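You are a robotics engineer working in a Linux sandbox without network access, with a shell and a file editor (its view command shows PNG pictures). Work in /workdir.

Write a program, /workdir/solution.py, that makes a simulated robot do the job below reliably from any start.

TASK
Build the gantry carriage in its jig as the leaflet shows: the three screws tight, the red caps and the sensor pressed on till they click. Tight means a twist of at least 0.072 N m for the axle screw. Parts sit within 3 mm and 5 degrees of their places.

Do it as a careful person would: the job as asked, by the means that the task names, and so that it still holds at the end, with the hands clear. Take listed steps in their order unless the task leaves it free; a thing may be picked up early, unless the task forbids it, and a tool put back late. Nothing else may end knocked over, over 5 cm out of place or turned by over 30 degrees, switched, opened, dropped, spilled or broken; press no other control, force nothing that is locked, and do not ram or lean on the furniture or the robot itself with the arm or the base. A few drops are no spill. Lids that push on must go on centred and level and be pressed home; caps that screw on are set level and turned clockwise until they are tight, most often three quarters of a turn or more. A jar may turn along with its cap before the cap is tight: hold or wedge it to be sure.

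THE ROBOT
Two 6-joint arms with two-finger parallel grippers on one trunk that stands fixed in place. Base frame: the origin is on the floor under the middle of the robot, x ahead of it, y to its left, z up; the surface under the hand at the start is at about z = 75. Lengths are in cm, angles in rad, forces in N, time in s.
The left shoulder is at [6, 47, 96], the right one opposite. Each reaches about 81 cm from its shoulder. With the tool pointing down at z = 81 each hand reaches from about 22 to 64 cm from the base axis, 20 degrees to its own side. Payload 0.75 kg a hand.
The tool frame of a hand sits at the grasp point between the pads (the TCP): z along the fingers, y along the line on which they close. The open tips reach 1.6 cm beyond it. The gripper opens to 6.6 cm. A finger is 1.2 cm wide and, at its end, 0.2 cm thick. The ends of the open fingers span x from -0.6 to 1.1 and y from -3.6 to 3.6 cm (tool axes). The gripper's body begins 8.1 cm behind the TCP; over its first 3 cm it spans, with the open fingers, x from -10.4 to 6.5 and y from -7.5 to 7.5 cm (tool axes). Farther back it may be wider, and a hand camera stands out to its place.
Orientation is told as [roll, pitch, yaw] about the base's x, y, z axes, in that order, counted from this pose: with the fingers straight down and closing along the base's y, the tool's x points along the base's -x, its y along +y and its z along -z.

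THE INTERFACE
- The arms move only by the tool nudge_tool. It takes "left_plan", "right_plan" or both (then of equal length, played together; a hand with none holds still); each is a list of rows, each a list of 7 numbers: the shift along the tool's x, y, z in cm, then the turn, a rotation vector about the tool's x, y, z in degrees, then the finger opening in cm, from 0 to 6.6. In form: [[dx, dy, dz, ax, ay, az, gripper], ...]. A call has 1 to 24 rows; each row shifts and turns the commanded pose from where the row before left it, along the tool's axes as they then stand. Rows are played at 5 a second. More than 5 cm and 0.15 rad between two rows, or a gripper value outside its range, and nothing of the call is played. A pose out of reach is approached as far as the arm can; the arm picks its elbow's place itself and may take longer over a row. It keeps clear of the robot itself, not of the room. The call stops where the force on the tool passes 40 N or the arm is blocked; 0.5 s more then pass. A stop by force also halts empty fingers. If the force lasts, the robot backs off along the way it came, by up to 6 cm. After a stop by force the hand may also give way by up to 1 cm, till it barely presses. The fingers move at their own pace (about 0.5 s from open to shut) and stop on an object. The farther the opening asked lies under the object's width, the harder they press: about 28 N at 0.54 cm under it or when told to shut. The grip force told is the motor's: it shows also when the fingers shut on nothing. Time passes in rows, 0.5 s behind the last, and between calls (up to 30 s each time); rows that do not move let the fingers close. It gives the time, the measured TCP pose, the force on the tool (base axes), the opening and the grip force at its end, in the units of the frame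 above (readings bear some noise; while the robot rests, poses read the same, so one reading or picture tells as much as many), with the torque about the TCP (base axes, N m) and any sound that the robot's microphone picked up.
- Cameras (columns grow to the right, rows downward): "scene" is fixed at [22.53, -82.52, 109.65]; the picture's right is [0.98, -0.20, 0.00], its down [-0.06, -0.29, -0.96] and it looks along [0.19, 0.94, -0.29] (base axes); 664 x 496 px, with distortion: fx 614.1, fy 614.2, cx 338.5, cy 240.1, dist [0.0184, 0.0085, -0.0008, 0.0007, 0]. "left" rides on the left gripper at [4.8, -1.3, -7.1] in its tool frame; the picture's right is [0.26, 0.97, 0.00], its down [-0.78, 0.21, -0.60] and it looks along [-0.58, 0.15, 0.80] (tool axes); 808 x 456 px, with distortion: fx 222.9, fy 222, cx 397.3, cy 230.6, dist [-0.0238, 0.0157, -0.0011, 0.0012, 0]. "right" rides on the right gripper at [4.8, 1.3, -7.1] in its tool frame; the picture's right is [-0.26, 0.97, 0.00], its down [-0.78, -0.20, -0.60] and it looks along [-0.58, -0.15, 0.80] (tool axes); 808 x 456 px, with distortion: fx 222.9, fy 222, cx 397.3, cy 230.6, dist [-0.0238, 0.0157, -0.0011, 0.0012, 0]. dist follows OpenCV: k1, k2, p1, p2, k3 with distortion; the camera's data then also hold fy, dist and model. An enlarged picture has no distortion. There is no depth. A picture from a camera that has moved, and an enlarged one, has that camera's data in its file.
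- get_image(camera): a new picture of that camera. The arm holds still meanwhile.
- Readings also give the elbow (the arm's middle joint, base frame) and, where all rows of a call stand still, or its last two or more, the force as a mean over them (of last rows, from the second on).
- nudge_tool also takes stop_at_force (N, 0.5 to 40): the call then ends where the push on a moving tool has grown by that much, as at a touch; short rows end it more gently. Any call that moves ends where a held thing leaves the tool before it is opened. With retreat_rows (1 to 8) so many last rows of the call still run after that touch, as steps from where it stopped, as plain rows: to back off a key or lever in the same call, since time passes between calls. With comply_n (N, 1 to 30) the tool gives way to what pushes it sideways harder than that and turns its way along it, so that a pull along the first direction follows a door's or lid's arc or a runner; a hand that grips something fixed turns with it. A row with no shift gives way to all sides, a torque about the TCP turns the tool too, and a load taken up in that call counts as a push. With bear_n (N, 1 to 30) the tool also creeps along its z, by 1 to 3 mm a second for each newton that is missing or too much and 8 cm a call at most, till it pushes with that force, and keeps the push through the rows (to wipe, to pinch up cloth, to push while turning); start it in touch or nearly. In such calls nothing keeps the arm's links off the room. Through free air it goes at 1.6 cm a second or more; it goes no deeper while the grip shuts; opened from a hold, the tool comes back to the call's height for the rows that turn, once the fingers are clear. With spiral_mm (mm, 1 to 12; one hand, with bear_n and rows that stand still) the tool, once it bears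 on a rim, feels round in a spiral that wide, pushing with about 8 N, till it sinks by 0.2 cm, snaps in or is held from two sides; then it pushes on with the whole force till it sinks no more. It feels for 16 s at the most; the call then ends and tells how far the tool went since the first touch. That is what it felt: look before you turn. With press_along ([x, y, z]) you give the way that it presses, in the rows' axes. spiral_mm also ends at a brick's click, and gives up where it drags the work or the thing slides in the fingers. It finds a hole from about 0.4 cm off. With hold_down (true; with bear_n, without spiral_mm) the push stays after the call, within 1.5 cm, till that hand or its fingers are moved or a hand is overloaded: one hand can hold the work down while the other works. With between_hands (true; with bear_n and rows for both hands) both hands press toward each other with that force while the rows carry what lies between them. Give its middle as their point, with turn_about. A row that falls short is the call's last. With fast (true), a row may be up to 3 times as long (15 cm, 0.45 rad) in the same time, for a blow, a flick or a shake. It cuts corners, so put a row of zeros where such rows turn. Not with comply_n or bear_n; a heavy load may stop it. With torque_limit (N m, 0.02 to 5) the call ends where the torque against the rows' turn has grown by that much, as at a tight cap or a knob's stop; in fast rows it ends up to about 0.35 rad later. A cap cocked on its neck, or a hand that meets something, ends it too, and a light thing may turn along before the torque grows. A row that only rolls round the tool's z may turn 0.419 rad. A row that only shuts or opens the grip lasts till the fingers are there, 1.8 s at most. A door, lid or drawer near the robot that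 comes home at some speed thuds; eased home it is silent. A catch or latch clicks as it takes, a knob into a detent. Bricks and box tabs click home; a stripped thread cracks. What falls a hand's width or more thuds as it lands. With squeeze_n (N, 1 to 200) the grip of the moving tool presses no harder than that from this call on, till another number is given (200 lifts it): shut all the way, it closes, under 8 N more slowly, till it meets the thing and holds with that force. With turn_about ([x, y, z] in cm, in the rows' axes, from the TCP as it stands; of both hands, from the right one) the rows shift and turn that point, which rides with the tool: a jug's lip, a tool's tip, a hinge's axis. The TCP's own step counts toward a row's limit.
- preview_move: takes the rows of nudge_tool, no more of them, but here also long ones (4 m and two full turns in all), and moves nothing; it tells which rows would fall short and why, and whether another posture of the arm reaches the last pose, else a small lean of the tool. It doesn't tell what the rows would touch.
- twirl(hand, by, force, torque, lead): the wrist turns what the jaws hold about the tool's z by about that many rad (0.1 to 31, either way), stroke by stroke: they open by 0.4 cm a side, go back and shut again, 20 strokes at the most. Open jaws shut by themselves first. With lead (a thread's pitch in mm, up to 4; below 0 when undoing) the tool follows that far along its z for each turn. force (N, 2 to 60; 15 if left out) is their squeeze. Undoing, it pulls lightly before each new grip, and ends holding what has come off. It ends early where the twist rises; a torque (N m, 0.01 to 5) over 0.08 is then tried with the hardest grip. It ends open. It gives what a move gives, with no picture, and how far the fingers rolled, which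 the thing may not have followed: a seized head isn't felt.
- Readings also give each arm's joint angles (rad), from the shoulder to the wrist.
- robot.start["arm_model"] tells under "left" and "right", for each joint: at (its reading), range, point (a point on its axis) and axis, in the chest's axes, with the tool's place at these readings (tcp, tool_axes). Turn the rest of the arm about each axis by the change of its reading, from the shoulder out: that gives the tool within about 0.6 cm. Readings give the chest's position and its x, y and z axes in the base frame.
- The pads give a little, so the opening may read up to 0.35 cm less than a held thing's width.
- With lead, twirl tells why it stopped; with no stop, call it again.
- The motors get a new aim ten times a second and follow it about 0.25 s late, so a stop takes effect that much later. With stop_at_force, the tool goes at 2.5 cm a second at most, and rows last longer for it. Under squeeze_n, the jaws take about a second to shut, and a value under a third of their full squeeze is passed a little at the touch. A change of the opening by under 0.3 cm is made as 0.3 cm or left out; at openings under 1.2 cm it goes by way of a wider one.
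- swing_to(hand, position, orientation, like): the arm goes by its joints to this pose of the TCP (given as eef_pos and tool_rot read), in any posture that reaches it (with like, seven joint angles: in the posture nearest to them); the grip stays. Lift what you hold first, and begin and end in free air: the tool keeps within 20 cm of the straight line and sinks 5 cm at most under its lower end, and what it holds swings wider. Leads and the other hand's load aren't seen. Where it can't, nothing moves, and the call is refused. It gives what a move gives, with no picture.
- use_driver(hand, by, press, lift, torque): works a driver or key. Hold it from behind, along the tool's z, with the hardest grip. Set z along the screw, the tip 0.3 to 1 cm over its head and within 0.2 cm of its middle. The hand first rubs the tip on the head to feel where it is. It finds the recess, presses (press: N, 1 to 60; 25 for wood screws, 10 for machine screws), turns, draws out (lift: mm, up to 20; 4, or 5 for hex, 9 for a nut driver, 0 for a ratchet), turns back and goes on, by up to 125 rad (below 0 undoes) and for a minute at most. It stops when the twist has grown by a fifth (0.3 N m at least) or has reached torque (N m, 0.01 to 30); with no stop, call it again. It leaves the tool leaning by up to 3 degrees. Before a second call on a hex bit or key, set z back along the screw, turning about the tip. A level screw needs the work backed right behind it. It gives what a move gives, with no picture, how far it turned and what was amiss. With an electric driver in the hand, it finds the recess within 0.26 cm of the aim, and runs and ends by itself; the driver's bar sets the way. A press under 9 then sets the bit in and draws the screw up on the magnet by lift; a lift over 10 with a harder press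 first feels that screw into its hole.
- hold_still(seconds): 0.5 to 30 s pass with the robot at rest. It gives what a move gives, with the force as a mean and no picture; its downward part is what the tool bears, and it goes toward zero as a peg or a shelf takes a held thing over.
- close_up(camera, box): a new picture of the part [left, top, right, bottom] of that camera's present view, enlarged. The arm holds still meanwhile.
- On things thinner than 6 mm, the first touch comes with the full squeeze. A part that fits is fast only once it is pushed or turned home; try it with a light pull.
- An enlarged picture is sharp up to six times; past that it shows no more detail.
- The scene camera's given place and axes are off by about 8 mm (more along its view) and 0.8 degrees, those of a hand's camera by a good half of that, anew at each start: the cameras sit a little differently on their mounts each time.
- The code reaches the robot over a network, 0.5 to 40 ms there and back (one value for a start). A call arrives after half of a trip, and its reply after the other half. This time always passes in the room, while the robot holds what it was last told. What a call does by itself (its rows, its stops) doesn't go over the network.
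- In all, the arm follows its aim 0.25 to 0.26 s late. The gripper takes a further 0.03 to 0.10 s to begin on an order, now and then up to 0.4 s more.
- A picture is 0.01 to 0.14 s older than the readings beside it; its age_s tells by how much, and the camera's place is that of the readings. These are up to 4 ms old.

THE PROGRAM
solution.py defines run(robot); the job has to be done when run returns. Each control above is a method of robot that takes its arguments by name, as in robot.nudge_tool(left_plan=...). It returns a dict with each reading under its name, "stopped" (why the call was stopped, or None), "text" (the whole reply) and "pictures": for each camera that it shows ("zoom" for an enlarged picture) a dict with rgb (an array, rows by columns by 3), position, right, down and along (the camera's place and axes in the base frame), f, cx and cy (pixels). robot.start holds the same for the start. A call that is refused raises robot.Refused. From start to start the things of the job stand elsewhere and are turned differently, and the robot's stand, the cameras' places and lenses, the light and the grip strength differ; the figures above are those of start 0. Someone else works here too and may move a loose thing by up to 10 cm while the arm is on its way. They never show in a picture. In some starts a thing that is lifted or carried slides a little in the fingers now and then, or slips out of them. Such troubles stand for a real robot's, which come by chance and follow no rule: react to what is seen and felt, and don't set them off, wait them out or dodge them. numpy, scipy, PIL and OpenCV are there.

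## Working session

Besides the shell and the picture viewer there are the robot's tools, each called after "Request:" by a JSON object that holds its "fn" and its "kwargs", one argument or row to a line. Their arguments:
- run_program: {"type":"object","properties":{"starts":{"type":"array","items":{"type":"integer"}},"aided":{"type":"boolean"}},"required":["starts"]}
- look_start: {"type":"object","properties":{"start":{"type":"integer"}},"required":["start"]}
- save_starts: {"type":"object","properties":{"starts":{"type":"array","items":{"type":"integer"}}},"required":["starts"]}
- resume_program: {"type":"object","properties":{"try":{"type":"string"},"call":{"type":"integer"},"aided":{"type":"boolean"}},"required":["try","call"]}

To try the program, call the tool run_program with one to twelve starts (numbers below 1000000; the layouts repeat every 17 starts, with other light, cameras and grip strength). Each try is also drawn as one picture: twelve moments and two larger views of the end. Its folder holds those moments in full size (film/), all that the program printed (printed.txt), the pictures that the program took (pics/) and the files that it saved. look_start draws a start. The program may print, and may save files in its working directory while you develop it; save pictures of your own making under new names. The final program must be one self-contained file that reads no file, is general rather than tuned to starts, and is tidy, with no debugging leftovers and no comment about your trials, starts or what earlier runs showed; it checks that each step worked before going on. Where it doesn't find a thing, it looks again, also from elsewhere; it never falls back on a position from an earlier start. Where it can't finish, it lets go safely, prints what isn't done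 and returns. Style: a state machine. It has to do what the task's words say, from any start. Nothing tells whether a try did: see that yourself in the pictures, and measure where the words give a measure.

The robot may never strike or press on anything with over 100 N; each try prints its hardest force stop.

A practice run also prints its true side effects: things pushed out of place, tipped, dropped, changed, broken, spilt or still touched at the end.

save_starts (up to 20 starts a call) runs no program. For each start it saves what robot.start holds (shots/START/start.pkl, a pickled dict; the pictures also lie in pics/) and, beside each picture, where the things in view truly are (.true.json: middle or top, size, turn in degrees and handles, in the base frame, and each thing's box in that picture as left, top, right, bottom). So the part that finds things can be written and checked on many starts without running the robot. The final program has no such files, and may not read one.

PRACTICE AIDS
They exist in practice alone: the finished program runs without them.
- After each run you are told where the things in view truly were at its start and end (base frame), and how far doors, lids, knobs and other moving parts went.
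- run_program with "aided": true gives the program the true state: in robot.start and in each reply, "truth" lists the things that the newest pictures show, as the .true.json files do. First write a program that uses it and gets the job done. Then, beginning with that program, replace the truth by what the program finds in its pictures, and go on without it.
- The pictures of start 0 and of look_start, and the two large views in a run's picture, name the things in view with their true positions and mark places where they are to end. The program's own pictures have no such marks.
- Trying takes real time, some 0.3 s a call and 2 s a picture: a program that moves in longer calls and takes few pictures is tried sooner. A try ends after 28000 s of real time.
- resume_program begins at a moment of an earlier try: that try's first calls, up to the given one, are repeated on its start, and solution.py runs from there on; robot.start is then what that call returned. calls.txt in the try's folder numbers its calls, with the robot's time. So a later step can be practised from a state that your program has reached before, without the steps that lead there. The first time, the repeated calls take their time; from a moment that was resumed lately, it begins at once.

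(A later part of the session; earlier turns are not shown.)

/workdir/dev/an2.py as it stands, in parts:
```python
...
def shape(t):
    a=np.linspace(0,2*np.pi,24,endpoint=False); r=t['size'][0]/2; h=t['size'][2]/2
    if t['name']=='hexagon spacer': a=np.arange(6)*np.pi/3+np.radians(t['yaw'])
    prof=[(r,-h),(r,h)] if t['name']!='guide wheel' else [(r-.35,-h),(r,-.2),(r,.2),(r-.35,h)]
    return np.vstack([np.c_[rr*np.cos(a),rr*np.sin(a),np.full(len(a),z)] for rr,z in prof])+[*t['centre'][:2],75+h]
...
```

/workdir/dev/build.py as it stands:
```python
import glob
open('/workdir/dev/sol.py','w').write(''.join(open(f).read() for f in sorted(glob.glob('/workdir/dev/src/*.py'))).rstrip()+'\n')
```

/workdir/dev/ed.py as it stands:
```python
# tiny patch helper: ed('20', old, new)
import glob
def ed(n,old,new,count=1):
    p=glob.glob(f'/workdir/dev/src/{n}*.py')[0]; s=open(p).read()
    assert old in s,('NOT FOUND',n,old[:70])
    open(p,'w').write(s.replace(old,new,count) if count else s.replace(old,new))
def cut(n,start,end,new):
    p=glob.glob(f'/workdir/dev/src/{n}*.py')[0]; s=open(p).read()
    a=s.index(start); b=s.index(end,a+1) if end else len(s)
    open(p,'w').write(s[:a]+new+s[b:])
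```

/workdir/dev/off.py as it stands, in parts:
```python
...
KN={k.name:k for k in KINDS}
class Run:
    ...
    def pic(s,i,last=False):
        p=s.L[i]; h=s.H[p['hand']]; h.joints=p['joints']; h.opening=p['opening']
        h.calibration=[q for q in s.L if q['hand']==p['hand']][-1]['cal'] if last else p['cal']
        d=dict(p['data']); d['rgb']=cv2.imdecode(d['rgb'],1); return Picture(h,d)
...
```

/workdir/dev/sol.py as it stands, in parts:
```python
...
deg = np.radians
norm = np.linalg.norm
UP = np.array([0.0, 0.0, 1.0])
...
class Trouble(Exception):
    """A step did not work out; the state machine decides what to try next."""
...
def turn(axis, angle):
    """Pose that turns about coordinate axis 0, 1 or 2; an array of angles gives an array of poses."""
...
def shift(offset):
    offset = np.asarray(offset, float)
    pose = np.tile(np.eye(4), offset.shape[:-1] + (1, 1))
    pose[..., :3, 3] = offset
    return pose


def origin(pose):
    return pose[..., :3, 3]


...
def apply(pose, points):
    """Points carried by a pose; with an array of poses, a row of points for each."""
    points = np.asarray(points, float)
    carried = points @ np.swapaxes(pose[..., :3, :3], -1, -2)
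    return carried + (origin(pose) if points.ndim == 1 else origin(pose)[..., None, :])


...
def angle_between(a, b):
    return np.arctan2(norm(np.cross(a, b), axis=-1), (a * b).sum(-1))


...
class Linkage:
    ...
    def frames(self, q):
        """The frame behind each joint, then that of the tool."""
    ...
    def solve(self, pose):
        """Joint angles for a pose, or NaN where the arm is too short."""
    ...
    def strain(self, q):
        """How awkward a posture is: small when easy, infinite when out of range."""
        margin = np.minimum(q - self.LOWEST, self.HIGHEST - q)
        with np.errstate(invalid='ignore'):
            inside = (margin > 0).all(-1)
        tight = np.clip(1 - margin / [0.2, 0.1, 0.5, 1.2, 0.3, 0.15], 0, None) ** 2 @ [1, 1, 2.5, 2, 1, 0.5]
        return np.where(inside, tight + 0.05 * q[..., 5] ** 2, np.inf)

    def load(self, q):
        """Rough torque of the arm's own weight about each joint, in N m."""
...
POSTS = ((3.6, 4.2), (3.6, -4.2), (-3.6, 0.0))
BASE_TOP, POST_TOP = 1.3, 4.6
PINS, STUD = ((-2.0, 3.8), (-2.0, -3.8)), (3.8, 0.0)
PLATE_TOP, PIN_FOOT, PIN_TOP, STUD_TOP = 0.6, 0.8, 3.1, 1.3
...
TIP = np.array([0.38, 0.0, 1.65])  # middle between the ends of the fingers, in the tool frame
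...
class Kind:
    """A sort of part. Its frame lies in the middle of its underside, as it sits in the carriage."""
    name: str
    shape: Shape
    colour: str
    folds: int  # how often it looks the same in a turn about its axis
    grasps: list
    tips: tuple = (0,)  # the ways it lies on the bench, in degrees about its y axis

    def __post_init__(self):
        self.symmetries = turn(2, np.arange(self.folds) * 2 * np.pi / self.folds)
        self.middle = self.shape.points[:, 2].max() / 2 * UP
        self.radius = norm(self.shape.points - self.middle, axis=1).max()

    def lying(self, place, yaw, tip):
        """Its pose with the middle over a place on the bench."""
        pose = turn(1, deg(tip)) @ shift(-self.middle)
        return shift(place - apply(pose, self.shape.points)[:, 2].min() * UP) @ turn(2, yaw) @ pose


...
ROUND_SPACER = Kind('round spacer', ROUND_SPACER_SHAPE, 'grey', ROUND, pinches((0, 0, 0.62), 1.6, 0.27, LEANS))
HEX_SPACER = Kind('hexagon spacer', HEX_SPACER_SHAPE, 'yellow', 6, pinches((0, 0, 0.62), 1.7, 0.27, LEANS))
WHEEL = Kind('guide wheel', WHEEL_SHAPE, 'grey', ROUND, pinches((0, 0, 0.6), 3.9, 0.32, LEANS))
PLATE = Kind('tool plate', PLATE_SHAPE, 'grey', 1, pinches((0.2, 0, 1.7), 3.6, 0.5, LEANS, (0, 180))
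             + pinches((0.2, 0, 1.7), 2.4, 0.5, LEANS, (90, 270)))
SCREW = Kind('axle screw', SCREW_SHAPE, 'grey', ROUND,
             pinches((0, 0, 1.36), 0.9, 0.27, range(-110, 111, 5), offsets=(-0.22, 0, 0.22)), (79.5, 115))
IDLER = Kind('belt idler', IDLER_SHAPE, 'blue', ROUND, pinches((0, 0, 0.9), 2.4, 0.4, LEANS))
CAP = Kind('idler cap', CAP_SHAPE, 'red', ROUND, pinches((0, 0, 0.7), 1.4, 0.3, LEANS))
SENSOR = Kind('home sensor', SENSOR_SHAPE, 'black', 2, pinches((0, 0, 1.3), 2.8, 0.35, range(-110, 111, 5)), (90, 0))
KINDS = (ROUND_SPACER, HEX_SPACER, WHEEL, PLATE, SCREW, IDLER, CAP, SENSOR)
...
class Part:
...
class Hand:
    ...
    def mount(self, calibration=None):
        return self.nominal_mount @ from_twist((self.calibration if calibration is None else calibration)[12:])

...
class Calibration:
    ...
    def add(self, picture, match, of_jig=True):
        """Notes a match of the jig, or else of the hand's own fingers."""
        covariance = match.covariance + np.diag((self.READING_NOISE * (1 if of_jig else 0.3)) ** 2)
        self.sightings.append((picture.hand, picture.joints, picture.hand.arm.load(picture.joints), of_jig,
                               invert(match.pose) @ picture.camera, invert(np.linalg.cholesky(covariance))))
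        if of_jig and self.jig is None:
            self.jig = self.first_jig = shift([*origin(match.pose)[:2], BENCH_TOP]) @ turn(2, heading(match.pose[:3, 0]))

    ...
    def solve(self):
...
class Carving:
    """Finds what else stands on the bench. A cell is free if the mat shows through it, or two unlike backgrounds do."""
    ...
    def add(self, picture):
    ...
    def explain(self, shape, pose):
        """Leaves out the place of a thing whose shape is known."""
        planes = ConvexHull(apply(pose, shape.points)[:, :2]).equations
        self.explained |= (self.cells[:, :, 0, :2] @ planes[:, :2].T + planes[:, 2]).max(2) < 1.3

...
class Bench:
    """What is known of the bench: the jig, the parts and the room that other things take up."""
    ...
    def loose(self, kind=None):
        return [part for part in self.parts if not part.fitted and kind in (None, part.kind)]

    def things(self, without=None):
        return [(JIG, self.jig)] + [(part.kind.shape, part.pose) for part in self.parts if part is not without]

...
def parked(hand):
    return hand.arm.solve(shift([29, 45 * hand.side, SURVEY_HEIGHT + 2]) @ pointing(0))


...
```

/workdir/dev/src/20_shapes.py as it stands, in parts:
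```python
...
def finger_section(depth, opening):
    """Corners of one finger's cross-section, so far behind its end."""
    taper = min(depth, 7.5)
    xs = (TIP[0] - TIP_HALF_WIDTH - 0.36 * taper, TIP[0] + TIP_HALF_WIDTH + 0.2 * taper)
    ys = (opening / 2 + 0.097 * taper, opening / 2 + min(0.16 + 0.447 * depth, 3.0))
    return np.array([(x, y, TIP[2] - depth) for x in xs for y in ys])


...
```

View /workdir/v/leaf2.png

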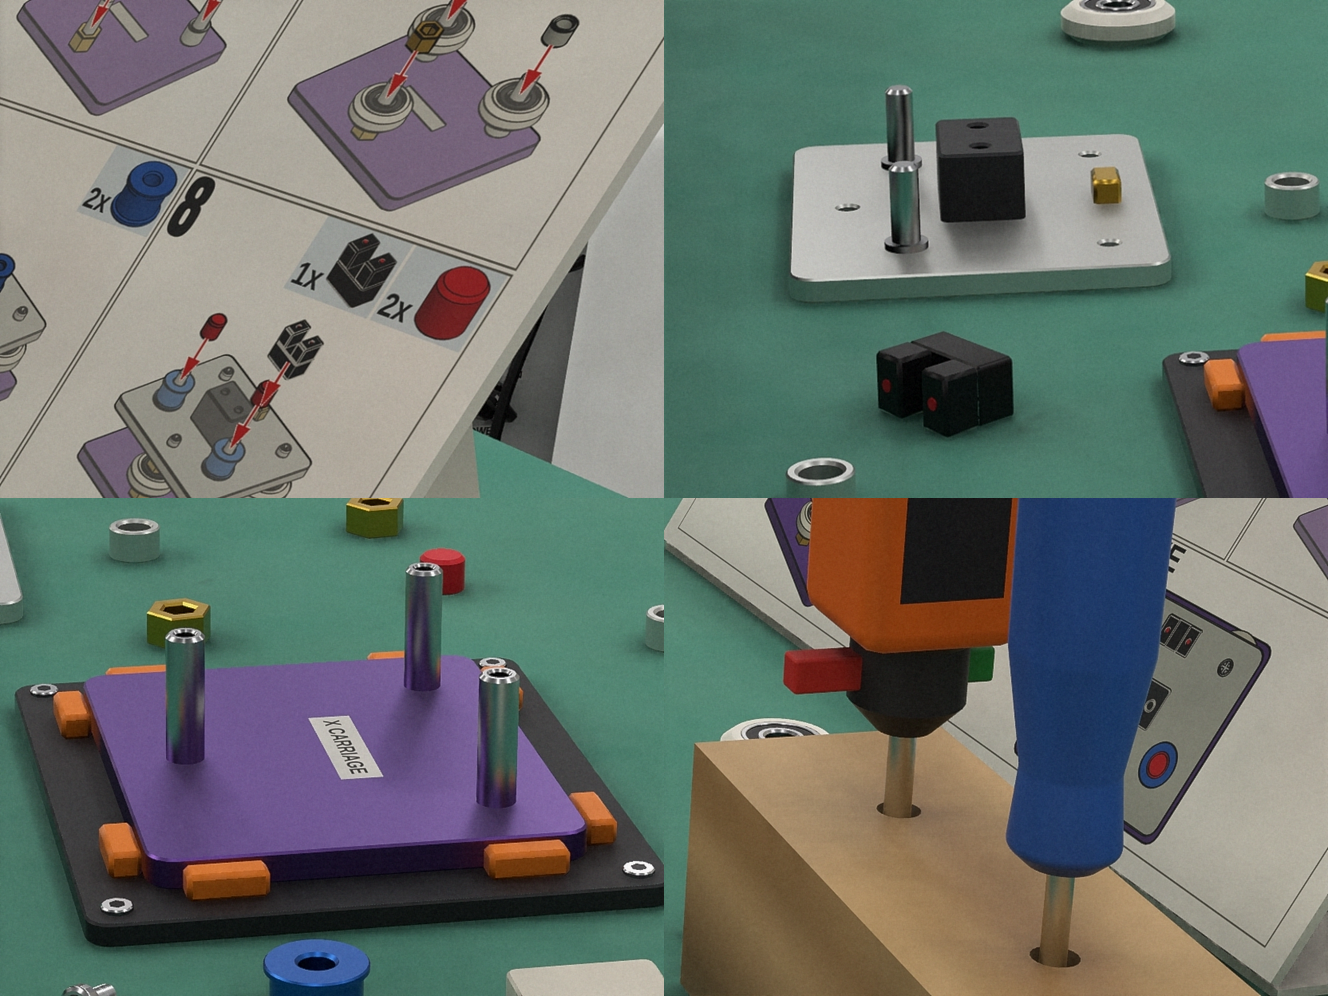

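View /workdir/v/td0.png

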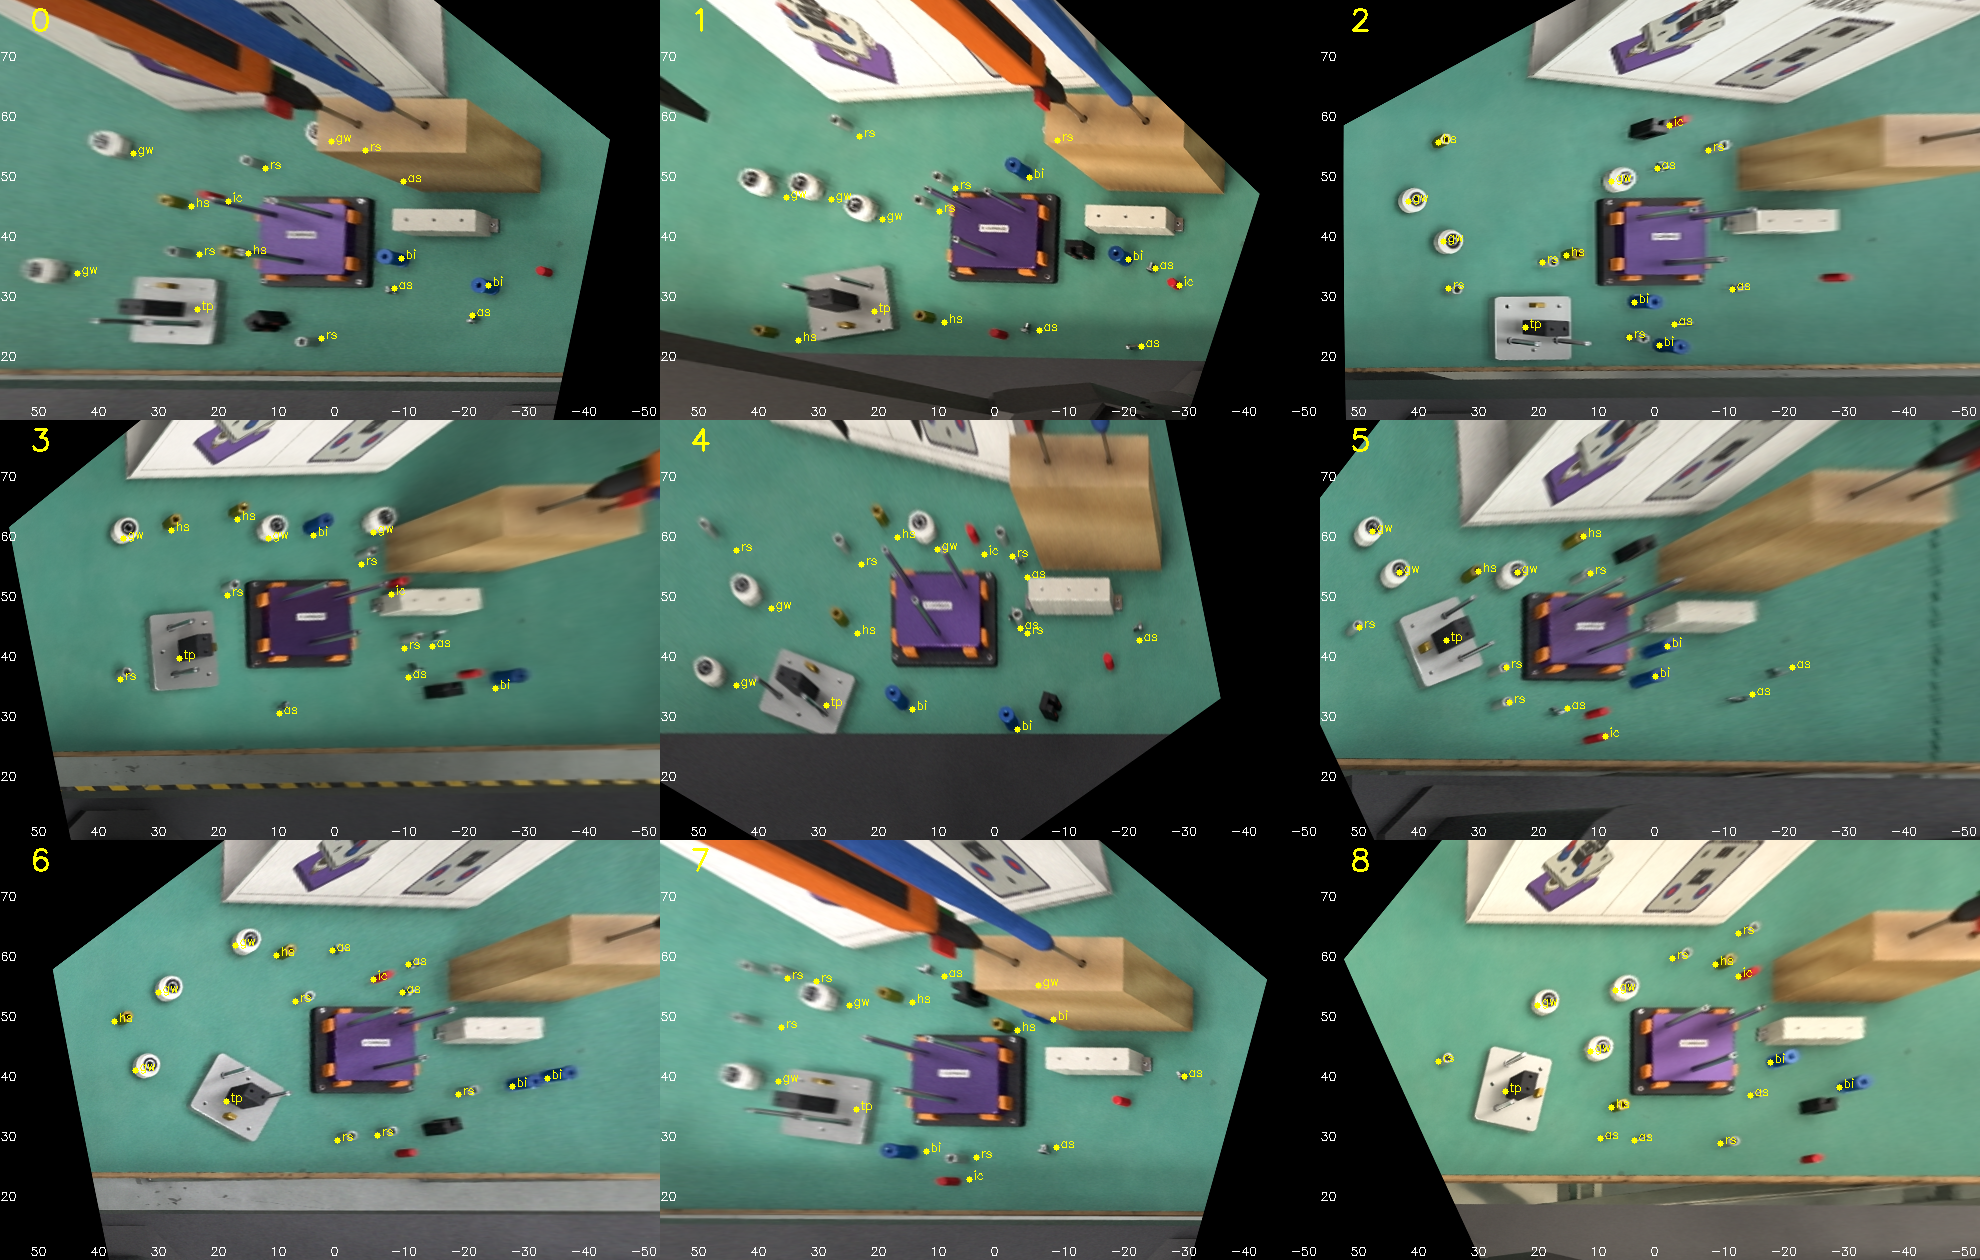

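```bash
cd /workdir && cat > dev/src/65_room.py <<'EOF'
# ------------------------------------------------------------------------------------------- room

def cloud(points, beside, below):
    """Points with the room that each needs sideways and underneath."""
    return np.c_[points, np.full((len(points), 2), (beside, below))]


def lattice(*spans):
    return np.array(list(itertools.product(*(np.linspace(a, b, 2 + int((b - a) / 2.6)) for a, b in spans))))


def gripper_cloud(hand, opening):
    """The surface of a hand's fingers, body and camera in its tool frame."""
    layers = []
    for depth in (0, 0.3, 0.7, 1.2, 1.8, 2.5, 3.3, 4.2, 5.2, 6.3, 7.5, 8.7):
        corners = finger_section(depth, opening)
        corners[1::2, 1] += np.interp(depth, (1.5, 3.5), (0, 0.5))
        finger = np.vstack([corners, (corners[:2] + corners[2:]) / 2])
        layers.append(cloud(np.vstack([finger, finger * [1, -1, 1]]), min(0.12 + 0.1 * depth, 0.7),
                            min(0.15 * depth - 0.15, 0.7)))
    camera = apply(hand.nominal_mount, lattice((-2.8, 2.8), (-2.1, 2.1), (-2.4, 0)))
    body = np.vstack([lattice((-3.5, 3), (-7.5, 7.5), (-10.6, -8.1)), lattice((-10.4, 6.5), (-2.5, 2.5), (-10.6, -8.1))])
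    return np.vstack(layers + [cloud(camera, 1.2, 1.0), cloud(body, 1.4, 1.2), cloud(np.outer((-15, -20), UP), 5.5, 5)])


class Relief:
    """The room between the things: for every height, the distance to the nearest thing that stands higher."""
    CORNER, CELL = np.array([-4.0, -62.0]), 0.25
    FAR_SIDE = 34  # beyond this the other arm is parked

    def __init__(self, bench, without=None):
        self.level = bench.level
        x, y = np.meshgrid(np.arange(self.CORNER[0], Carving.CORNER[0]), np.arange(-61.5, 62), indexing='ij')
        robot = np.where((abs(abs(y) - 47) < 12) & (x < 14), 22.0, 10.5)
        heights = np.kron(np.vstack([robot, bench.carving.heights()]), np.ones((4, 4)))
        solids = [apply(pose, solid) for shape, pose in bench.things(without) for solid in shape.solids]
        known = np.zeros_like(heights)
        for solid in sorted(solids, key=lambda solid: solid[:, 2].max()):
            corners = 16 * ((solid[:, :2] - self.CORNER) / self.CELL - 0.5)
            cv2.fillConvexPoly(known, cv2.convexHull(corners[:, ::-1].round().astype(np.int32)),
                               round(solid[:, 2].max() - self.level, 1), cv2.LINE_8, 4)
        heights = np.maximum(heights, known)
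        self.heights = np.unique(heights)
        self.distances = np.array([np.zeros(heights.shape, np.float32)] + [
            cv2.distanceTransform((heights <= height).astype(np.uint8), cv2.DIST_L2, 5) for height in self.heights])

    def distance(self, points):
        i, j = (np.clip((points[..., k] - self.CORNER[k]) / self.CELL, 0, self.distances.shape[k + 1] - 1).astype(int)
                for k in (0, 1))
        return self.CELL * self.distances[np.searchsorted(self.heights, points[..., 2] - self.level), i, j]

    def room(self, hand, postures, surface, slack=0.0):
        """How much farther the hand and its forearm could go sideways in each posture; below 0 they may touch."""
        _, _, elbow, wrist, _, _, tool = hand.arm.frames(postures)
        forearm = np.stack([(1 - k) * origin(wrist) + k * origin(elbow) for k in (0.2, 0.4, 0.6)], -2)
        points = np.concatenate([apply(tool, surface[:, :3]), forearm], -2)
        beside, below = np.vstack([surface[:, 3:], np.full((3, 2), 5.0)]).T[:, None] + np.reshape(slack, (-1, 1))
        points[..., 2] -= below
        return (np.minimum(self.distance(points), self.FAR_SIDE + hand.side * points[..., 1]) - beside).min(-1)

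    def route(self, hand, target, surface):
        """The lowest way to a posture that keeps clear of everything."""
        start = hand.posture
        least = min(0, *self.room(hand, np.array([start, target]), surface))
        for height, pull in sorted(itertools.product((0, 6, 9, 12, 15, 19, 23, 27, 31), (0, 6, 12, 20)), key=sum):
            corners = np.array([start, *(self.raised(hand, end, height, pull) for end in (start, target)), target])
            if np.isfinite(corners).all():
                path = np.vstack([np.linspace(a, b, 30) for a, b in zip(corners, corners[1:])])
                points = apply(hand.arm.pose(path), np.array([TIP, [-10, 0, -8]]))
                from_ends = np.minimum(*(norm(points - points[k], axis=2).max(1) for k in (0, -1)))
                if self.room(hand, path, surface, np.clip(0.3 * from_ends - 0.5, 0, 1.5)).min() >= least - 0.13:
                    return corners[1:]
        raise Trouble(f'the {hand.name} hand has no free way')

    def raised(self, hand, posture, height, pull):
        pose = hand.arm.pose(posture)
        rise = max(self.level + height - origin(pose)[2], 0)
        inward = (hand.arm.shoulder - origin(pose)) * [1, 1, 0]
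        pull = min(pull, max(norm(inward) - 35, 0))
        posture = hand.arm.solve(shift(rise * UP + pull * inward / norm(inward)) @ pose)
        return np.clip(posture, hand.arm.LOWEST, hand.arm.HIGHEST)


EOF
cat > dev/src/70_plan.py <<'EOF'
# --------------------------------------------------------------------------------------- planning

GAP = 0.9  # how much wider than a part the fingers open
HOVER = 3.0
RELAY_COST = 6.0


@dataclass
class Move:
    """One carrying of a part: by which hand and grasp, from which pose to which."""
    hand: Hand
    part: Part
    grasp: Grasp
    source: np.ndarray
    target: np.ndarray
    final: bool
    cost: float


def grasp_costs(hand, relief, kind, pose, rise, precise=False):
    """What speaks against holding a part at this pose, for each of its symmetries and grasps."""
    tools = pose @ kind.symmetries[:, None] @ np.array([grasp.pose for grasp in kind.grasps])
    costs = np.full(tools.shape[:2], np.inf)
    widths = np.array([grasp.width for grasp in kind.grasps])
    for width in np.unique(widths):
        chosen = (widths == width) & (abs(tools[..., 2, 1]) < 0.12) & (tools[..., 2, 2] < -0.57)
        tool = tools[chosen]
        postures = hand.arm.solve(tool)
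        cost = np.maximum(hand.arm.strain(postures), hand.arm.strain(hand.arm.solve(shift(rise * UP) @ tool)))
        cost += 0.4 * (angle_between(tool[:, :3, 2], -UP) / deg(30)) ** 2
        sight = apply(tool, TIP) - origin(tool @ hand.nominal_mount)
        cost += (0.8 if precise else 0.2) * (angle_between(sight, -UP) / deg(30)) ** 2
        reached = np.isfinite(cost)
        if reached.any():
            room = relief.room(hand, postures[reached], gripper_cloud(hand, width + GAP))
            cost[reached] += np.where(room < 0, np.inf, 3 * np.clip(1 - room / 0.7, 0, 1) ** 2)
        costs[chosen] = np.where(reached, cost, np.inf)
    return costs + [grasp.cost for grasp in kind.grasps]


def free_places(relief, kind, count=10):
    """Places on the bench, well apart, where there is room to set a part down."""
    places = lattice((26, 56), (-36, 36), (relief.level + 0.2,) * 2)[::2]
    merit = np.minimum(relief.distance(places) - kind.radius, 5) - 0.02 * abs(places[:, 1])
    merit[relief.distance(places) < kind.radius + 1.5] = -np.inf
    for _ in range(count):
        if np.isfinite(merit.max()):
            place = places[merit.argmax()]
            merit[norm(places - place, axis=1) < 7] = -np.inf
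            yield place - 0.2 * UP


def plan_move(hands, relief, part, seat, lead_in, relays):
    """The first move of the cheapest way to bring a part to its seat, if allowed by way of other places."""
    kind = part.kind

    def costs_at(pose, rise=HOVER, precise=False):
        return np.array([grasp_costs(hand, relief, kind, pose, rise, precise) for hand in hands])

    poses, costs, rest = [seat], [costs_at(seat, lead_in + 1.5, True)], np.zeros(1)
    if relays:
        for place, tip in itertools.product(free_places(relief, kind), kind.rests):
            for yaw in np.arange(0, 360, 30) if tip else np.arange(0, 360 / kind.folds, 20):
                poses.append(kind.lying(place, deg(yaw), tip))
                costs.append(costs_at(poses[-1]))
        rest = np.r_[0, np.full(len(poses) - 1, np.inf)]
    least = np.array(costs).min(2)
    for _ in range(2 * relays):
        onward = (least + rest[:, None, None]).min(0)
        rest[1:] = RELAY_COST + (least[1:] + onward).min((1, 2))
    picking = costs_at(part.pose)
    totals = picking.min(1) + least + rest[:, None, None]
    node, h, g = np.unravel_index(totals.argmin(), totals.shape)
    return Move(hands[h], part, kind.grasps[g], part.pose @ kind.symmetries[picking[h, :, g].argmin()],
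                poses[node] @ kind.symmetries[costs[node][h, :, g].argmin()], node == 0, totals.min())


EOF
python3 - <<'EOF'
import sys; sys.path.insert(0,'/workdir/dev')
from ed import *
ed('25',"""    tips: tuple = (0,)  # the ways it lies on the bench, in degrees about its y axis
""","""    tips: tuple = (0,)  # the ways it is found lying, in degrees about its y axis
    rests: tuple = (0,)  # the ways it may be set down
""")
ed('25',"offsets=(-0.22, 0, 0.22)), (79.5, 115))","offsets=(-0.22, 0, 0.22)), (79.5, 115), (79.5,))")
ed('25',"range(-110, 111, 5)), (90, 0))","range(-110, 111, 5)), (90, 0), (90, 0))")
EOF
cat > dev/src/85_steps.py <<'EOF'
# ---------------------------------------------------------------------------------------- leaflet

@dataclass
class Step:
    """One part of the carriage: its place on the jig or on the plate, and how far above it the part engages."""
    name: str
    kind: Kind
    place: np.ndarray
    lead_in: float
    on_plate: bool = False


def leaflet():
    post_names = ('rear left', 'rear right', 'front')
    spacers = (ROUND_SPACER, ROUND_SPACER, HEX_SPACER)
    for layer, kinds, z in (('lower ', spacers, BASE_TOP), ('', (WHEEL,) * 3, 2.3), ('upper ', spacers, 3.4)):
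        for name, post, kind in zip(post_names, POSTS, kinds):
            yield Step(f'{layer}{kind.name} on the {name} post', kind, shift([*post, z]) @ turn(2, deg(30)), POST_TOP - z)
    yield Step(PLATE.name, PLATE, shift(4.4 * UP), POST_TOP - 4.4)
    for name, post in zip(post_names, POSTS):
        yield Step(f'{SCREW.name} in the {name} post', SCREW, shift([*post, PLATE_TOP - 1.2]), 1.2, True)
    for name, pin in zip(('left', 'right'), PINS):
        yield Step(f'{IDLER.name} on the {name} pin', IDLER, shift([*pin, PIN_FOOT]), PIN_TOP - PIN_FOOT, True)
    yield Step(SENSOR.name, SENSOR, shift([*STUD, PLATE_TOP]), STUD_TOP - PLATE_TOP, True)
    for name, pin in zip(('left', 'right'), PINS):
        yield Step(f'{CAP.name} on the {name} pin', CAP, shift([*pin, 2.2]), PIN_TOP - 2.2, True)


EOF
python3 dev/build.py
cat > dev/t7.py <<'EOF'
# offline planning check on surveyed benches
from off import *
for run in sys.argv[1:]:
    R=Run(run); D=R.D; hands=list(R.H.values())
    B=Bench(D['jig']); B.parts=[Part(KN[n],p) for n,p in D['parts']]
    for i,p in enumerate(R.L):
        if 'dist' in p['data'] and np.any(p['data']['dist']) and p['cal'].any(): B.carving.add(R.pic(i))
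    for p in B.parts: B.carving.explain(p.kind.shape,p.pose)
    for h in hands: h.calibration=np.zeros(18); h.joints=parked(h)
    print(run,len(B.parts)); plate=None
    for s in leaflet():
        t0=time.time(); seat=(B.jig@shift(4.4*UP) if s.on_plate else B.jig)@s.place
        if not B.loose(s.kind): print('  none',s.name); continue
        for relay in (0,1):
            m=min((plan_move(hands,Relief(B,p),p,seat,s.lead_in,relay) for p in B.loose(s.kind)),key=lambda m:m.cost)
            if m.cost<RELAY_COST+2: break
        h=m.hand; a,b=m.source@m.grasp.pose,m.target@m.grasp.pose
        f=lambda T:'tilt %2.0f view %2.0f q6 %4.1f'%(np.degrees(angle_between(T[:3,2],-UP)),np.degrees(angle_between(apply(T,TIP)-origin(T@h.mount()),-UP)),h.arm.solve(T)[5])
        r=''
        if np.isfinite(m.cost):
          try:
            rel=Relief(B,m.part); c=gripper_cloud(h,m.grasp.width+GAP)
            for T in (shift(HOVER*UP)@a,shift((s.lead_in+1.5)*UP)@b):
                q=h.arm.solve(T); w=rel.route(h,q,c); h.joints=q; r+=' z%.0f'%(origin(h.arm.pose(w))[:2,2].min()-75)
          except Trouble as e: r+=str(e)
        print('  %-14s %-5s %d %5.1f'%(s.kind.name,h.name,m.final,m.cost),origin(m.source)[:2].round(),f(a),'|',f(b),r,'%.1fs'%(time.time()-t0))
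        m.part.pose=seat; m.part.fitted=True
EOF
python3 dev/t7.py 015_start18 015_start22
```

```text
015_start18 15
  round spacer   left  1   1.0 [44.  9.] tilt 20 view 10 q6 -1.3 | tilt 20 view 10 q6  2.2  z5 z5 0.2s
  round spacer   right 1   1.3 [ 56. -11.] tilt 20 view 10 q6 -2.1 | tilt 20 view 10 q6 -1.7  z27 z5 0.2s
  hexagon spacer left  1   0.9 [26.  7.] tilt 20 view 10 q6  0.4 | tilt 20 view 10 q6  2.4  z5 z5 0.1s
  guide wheel    left  1   0.7 [47. 34.] tilt 20 view 10 q6 -0.0 | tilt 20 view 10 q6  2.2  z5 z5 0.2s
  guide wheel    left  1   1.5 [46. 27.] tilt 30 view  8 q6 -0.4 | tilt 30 view  8 q6  2.6  z6 z9 0.2s
  guide wheel    left  1   0.7 [43. 18.] tilt 20 view 10 q6 -0.3 | tilt 20 view 10 q6 -2.1  z12 z9 0.1s
  none upper round spacer on the rear left post
  none upper round spacer on the rear right post
  none upper hexagon spacer on the front post
  tool plate     left  1   0.8 [28. 19.] tilt 20 view 10 q6 -0.3 | tilt 20 view 10 q6  2.4  z6 z6 0.1s
  axle screw     left  1   inf [25. -8.] tilt 171 view 161 q6  nan | tilt 110 view 83 q6  nan  1.4s
  axle screw     left  1   inf [ 35. -27.] tilt 171 view 161 q6  nan | tilt 110 view 83 q6  nan  1.0s
  axle screw     left  1   inf [ 22. -26.] tilt 171 view 161 q6  nan | tilt 110 view 83 q6  nan  0.5s
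  belt idler     right 1   0.7 [ 36. -23.] tilt 15 view 14 q6 -1.4 | tilt 15 view 14 q6  1.8  z9 z5 0.2s
  belt idler     right 1   1.9 [50. -7.] tilt  5 view 23 q6 -2.6 | tilt  5 view 23 q6  0.1  z12 z9 0.1s
  home sensor    left  1   inf [ 38. -16.] tilt 160 view 170 q6  nan | tilt 110 view 83 q6  nan  0.4s
  idler cap      right 1   0.7 [ 32. -31.] tilt 15 view 14 q6 -0.6 | tilt 15 view 14 q6 -2.0  z5 z5 0.2s
  idler cap      right 1   2.5 [23. -4.] tilt 15 view 42 q6 -2.1 | tilt 15 view 42 q6 -0.6  z5 z12 0.1s
015_start22 18
  round spacer   left  1   0.6 [44. 49.] tilt 10 view 18 q6  0.1 | tilt 10 view 18 q6  0.8  z5 z5 0.2s
  round spacer   left  1   0.9 [32. 24.] tilt 15 view 14 q6 -0.1 | tilt 15 view 14 q6  1.9  z5 z9 0.2s
  hexagon spacer left  1   0.7 [54. 29.] tilt 15 view 14 q6 -1.0 | tilt 15 view 14 q6 -0.6  z9 z5 0.1s
  guide wheel    left  1   0.5 [54. 42.] tilt 15 view 14 q6 -0.0 | tilt 15 view 14 q6 -1.2  z6 z6 0.2s
  guide wheel    left  1   0.7 [54. 23.] tilt 20 view 10 q6 -1.3 | tilt 20 view 10 q6  1.8  z5 z9 0.2s
  guide wheel    left  1   0.5 [60. 47.] tilt 15 view 14 q6 -1.4 | tilt 15 view 14 q6 -0.6  z9 z6 0.1s
  round spacer   left  1   0.6 [38. 24.] tilt 15 view 14 q6 -0.1 | tilt 15 view 14 q6 -1.0  z5 z5 0.1s
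  round spacer   left  1   1.1 [54. 11.] tilt 15 view 14 q6 -2.4 | tilt 15 view 14 q6  1.9  z5 z9 0.1s
  hexagon spacer left  1   inf [60. 12.] tilt 45 view 20 q6  nan | tilt 45 view 20 q6  0.9  0.2s
  tool plate     left  1   0.6 [42. 34.] tilt 10 view 18 q6  0.6 | tilt 10 view 18 q6 -0.7  z6 z6 0.1s
  axle screw     left  1   inf [32. 15.] tilt 171 view 161 q6 -1.7 | tilt 110 view 83 q6  nan  1.5s
  axle screw     left  1   inf [ 34. -16.] tilt 171 view 161 q6  nan | tilt 110 view 83 q6  nan  1.0s
  axle screw     left  1   inf [ 39. -23.] tilt 171 view 161 q6  nan | tilt 110 view 83 q6  nan  0.5s
  belt idler     left  1   0.6 [37. -1.] tilt 15 view 14 q6 -1.9 | tilt 15 view 14 q6 -0.3  z12 z12 0.2s
  belt idler     left  1   1.1 [42. -3.] tilt 20 view 10 q6 -2.1 | tilt 20 view 10 q6  1.4  z12 z12 0.1s
  home sensor    left  1   inf [59.  2.] tilt 160 view 170 q6  nan | tilt 110 view 83 q6  nan  0.5s
  idler cap      left  1   0.5 [31.  8.] tilt 15 view 14 q6 -0.0 | tilt 15 view 14 q6  0.6  z5 z5 0.1s
  idler cap      left  1   0.7 [26.  8.] tilt 15 view 14 q6  0.2 | tilt 15 view 14 q6 -2.1  z6 z5 0.1s
```

```bash
cd /workdir && cat > dev/why.py <<'EOF'
from sol import *
def why(hands,relief,kind,pose,rise=3,n=4):
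    out=[]
    for hand in hands:
        tools=pose@kind.symmetries[:,None]@np.array([g.pose for g in kind.grasps])
        for s,g in zip(*np.nonzero((abs(tools[...,2,1])<0.12)&(tools[...,2,2]<-0.57))):
            T=tools[s,g]; q=hand.arm.solve(T); st=max(hand.arm.strain(q),hand.arm.strain(hand.arm.solve(shift(rise*UP)@T)))
            if not np.isfinite(st): continue
            c=gripper_cloud(hand,kind.grasps[g].width+GAP); P=apply(T,c[:,:3]); P2=P-c[:,4:]*UP
            r=relief.distance(P2)-c[:,3]; k=r.argmin()
            out.append((r[k]+0.01*(P2[k,2]-75),hand.name,g,round(float(st),1),round(np.degrees(angle_between(T[:3,2],-UP))),c[k,:3],P[k]))
    out.sort(key=lambda o:-o[0]); print(kind.name,origin(pose),len(out),'reachable')
    for o in out[:n]: print('   %.2f'%o[0],*o[1:])
EOF
cat > dev/t8.py <<'EOF'
from off import *
from why import why
R=Run('015_start22'); D=R.D; hands=list(R.H.values())
B=Bench(D['jig']); B.parts=[Part(KN[n],p) for n,p in D['parts']]
for i,p in enumerate(R.L):
    if 'dist' in p['data'] and np.any(p['data']['dist']) and p['cal'].any(): B.carving.add(R.pic(i))
for p in B.parts: B.carving.explain(p.kind.shape,p.pose)
for p in B.loose(HEX_SPACER)+B.loose(SCREW)[:1]+B.loose(SENSOR): why(hands,Relief(B,p),p.kind,p.pose)
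H=B.carving.heights()
print(H[36:52,60:80].astype(int))
pl=B.loose(PLATE)[0]; pl.pose=B.jig@shift(4.4*UP)
why(hands,Relief(B),SENSOR,pl.pose@shift([*STUD,0.6]))
EOF
python3 dev/t8.py
```

```text
hexagon spacer [53.81 29.18 74.78] 81 reachable
   2.86 left 5 0.7 20 [0.93 1.59 1.35] [53.38 27.56 75.62]
   2.73 left 4 0.1 25 [ 3.  -7.5 -8.1] [61.38 30.47 85.09]
   2.69 left 15 0.2 30 [-3.5  7.5 -8.1] [61.37 30.22 85.54]
   2.57 left 6 0.6 15 [1.01 1.77 0.95] [53.27 27.41 75.98]
hexagon spacer [59.8  11.69 74.83] 22 reachable
   -0.82 left 3 0.3 30 [-7.99  0.   -8.1 ] [48.21 14.74 79.48]
   -1.09 left 4 0.5 25 [ 7.1  -4.78 -7.82] [63.15 15.75 86.63]
   -1.19 left 17 0.7 40 [ 8.53  0.63 -7.82] [48.2  15.39 77.26]
   -1.25 left 15 0.0 30 [-10.4   0.  -10.6] [63.04 10.83 91.21]
axle screw [31.82 14.56 75.27] 149 reachable
   4.10 left 124 0.2 16 [ 1.91  3.88 -3.55] [35.13 12.06 79.86]
   3.90 left 127 0.2 21 [ 1.91  3.88 -3.55] [35.44 12.26 79.6 ]
   3.88 left 22 0.1 4 [ 8.53  0.63 -7.82] [22.89  9.64 84.05]
   3.87 left 122 0.2 11 [-0.36  1.37  0.95] [31.06 12.45 76.03]
home sensor [59.38  2.27 75.38] 0 reachable
[[ 0  0  0  0  0  0  0  0  0  0  0  0  0  0  0  0  0  0  0  0]
 [ 0  0  0  0  0  0  0  0  0  0  0  0  0  0  0  0  0  0  0  0]
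 [ 0  0  0  0  0  0  0  0  0  0  0  0  0  0  0  0  0  0  0  0]
 [ 0  0  0  0  0  0  0  0  0  0  0  0  0  0  0  0  0  0  0  0]
 [ 0  0  0  0  0  0  0  0  0  0  0  0  0  0  0  0  0  0  0  0]
 [ 0  0  0  0  0  0  0  0  0  0  0  0  0  0  0  0  0  0  0  0]
 [ 0  0  0  0  0  0  0  0  0  0  0  0  0  0  0  0  0  0  0  0]
 [ 0  0  0  0  0  0  0  0  0  0  0  0  0  0  0  0  0  0  0  0]
 [ 0  0  0  0  0  0  0  0  0  0  0  0  0  0  0  0  0  0  0  0]
 [ 0  0  0  0  0  0  0  0  0  0  0  0 23 23 23 23 23 23 23 23]
 [21 20 23 23 23 23 23 23 23 23 23 23 23 23 23 23 23 23 23 23]
 [23 21 21 23 23 23 23 23 23 23 23 23 23 23 23 23 23 23 23 23]
 [23 23 23 23 23 23 23 23 23 23 23 23 23 23 23 23 23 23 23 23]
 [23 23 22 22 23 23 23 23 23 23 23 23 23 23 23 23 23 23 23 23]
 [22 22 22 23 23 23 23 23 23 23 23 23 23 23 23 23 23 23 23 23]
 [22 23 23 23 23 23 23 23 23 23 23 23 23 23 23 23 23 23 23 23]]
home sensor [47.64 11.22 80.03] 28 reachable
   1.68 left 21 0.8 5 [ 1.01 -1.92  0.95] [47.05  9.3  81.74]
   1.68 left 22 0.2 0 [1.01 1.92 0.95] [47.   13.13 81.68]
   1.50 left 20 1.9 10 [-10.4   0.  -10.6] [60.32 11.29 91.18]
   1.43 left 24 0.0 10 [ 1.11 -1.97  0.45] [46.78  9.25 82.04]
```

```bash
cd /workdir && python3 - <<'EOF'
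import json,numpy as np
d=json.load(open('start0/pics/000_scene.json'))
E=np.array(d['position']);R=np.array([d['right'],d['down'],d['along']])
ray=lambda u,v:np.array([(u-d['cx'])/d['f'],(v-d['cy'])/d['f'],1])@R
g=lambda u,v:E+ray(u,v)*(75-E[2])/ray(u,v)[2]
a,b=g(411,262),g(530,338); n=(b-a)/np.linalg.norm(b-a)
r=ray(513,96); t=E+r*((a-E)@n)/(r@n)
print(a,b,t,np.degrees(np.arctan2(t[2]-75,np.linalg.norm((t-a)[:2]))))
EOF
python3 dev/off.py 015_start22 "10:40" 6 330 1
```

```text
[54.7979443  12.91842977 75.        ] [ 60.42197994 -18.18085835  75.        ] [ 72.96592974  16.20395185 102.42606563] 56.0523548983497
```

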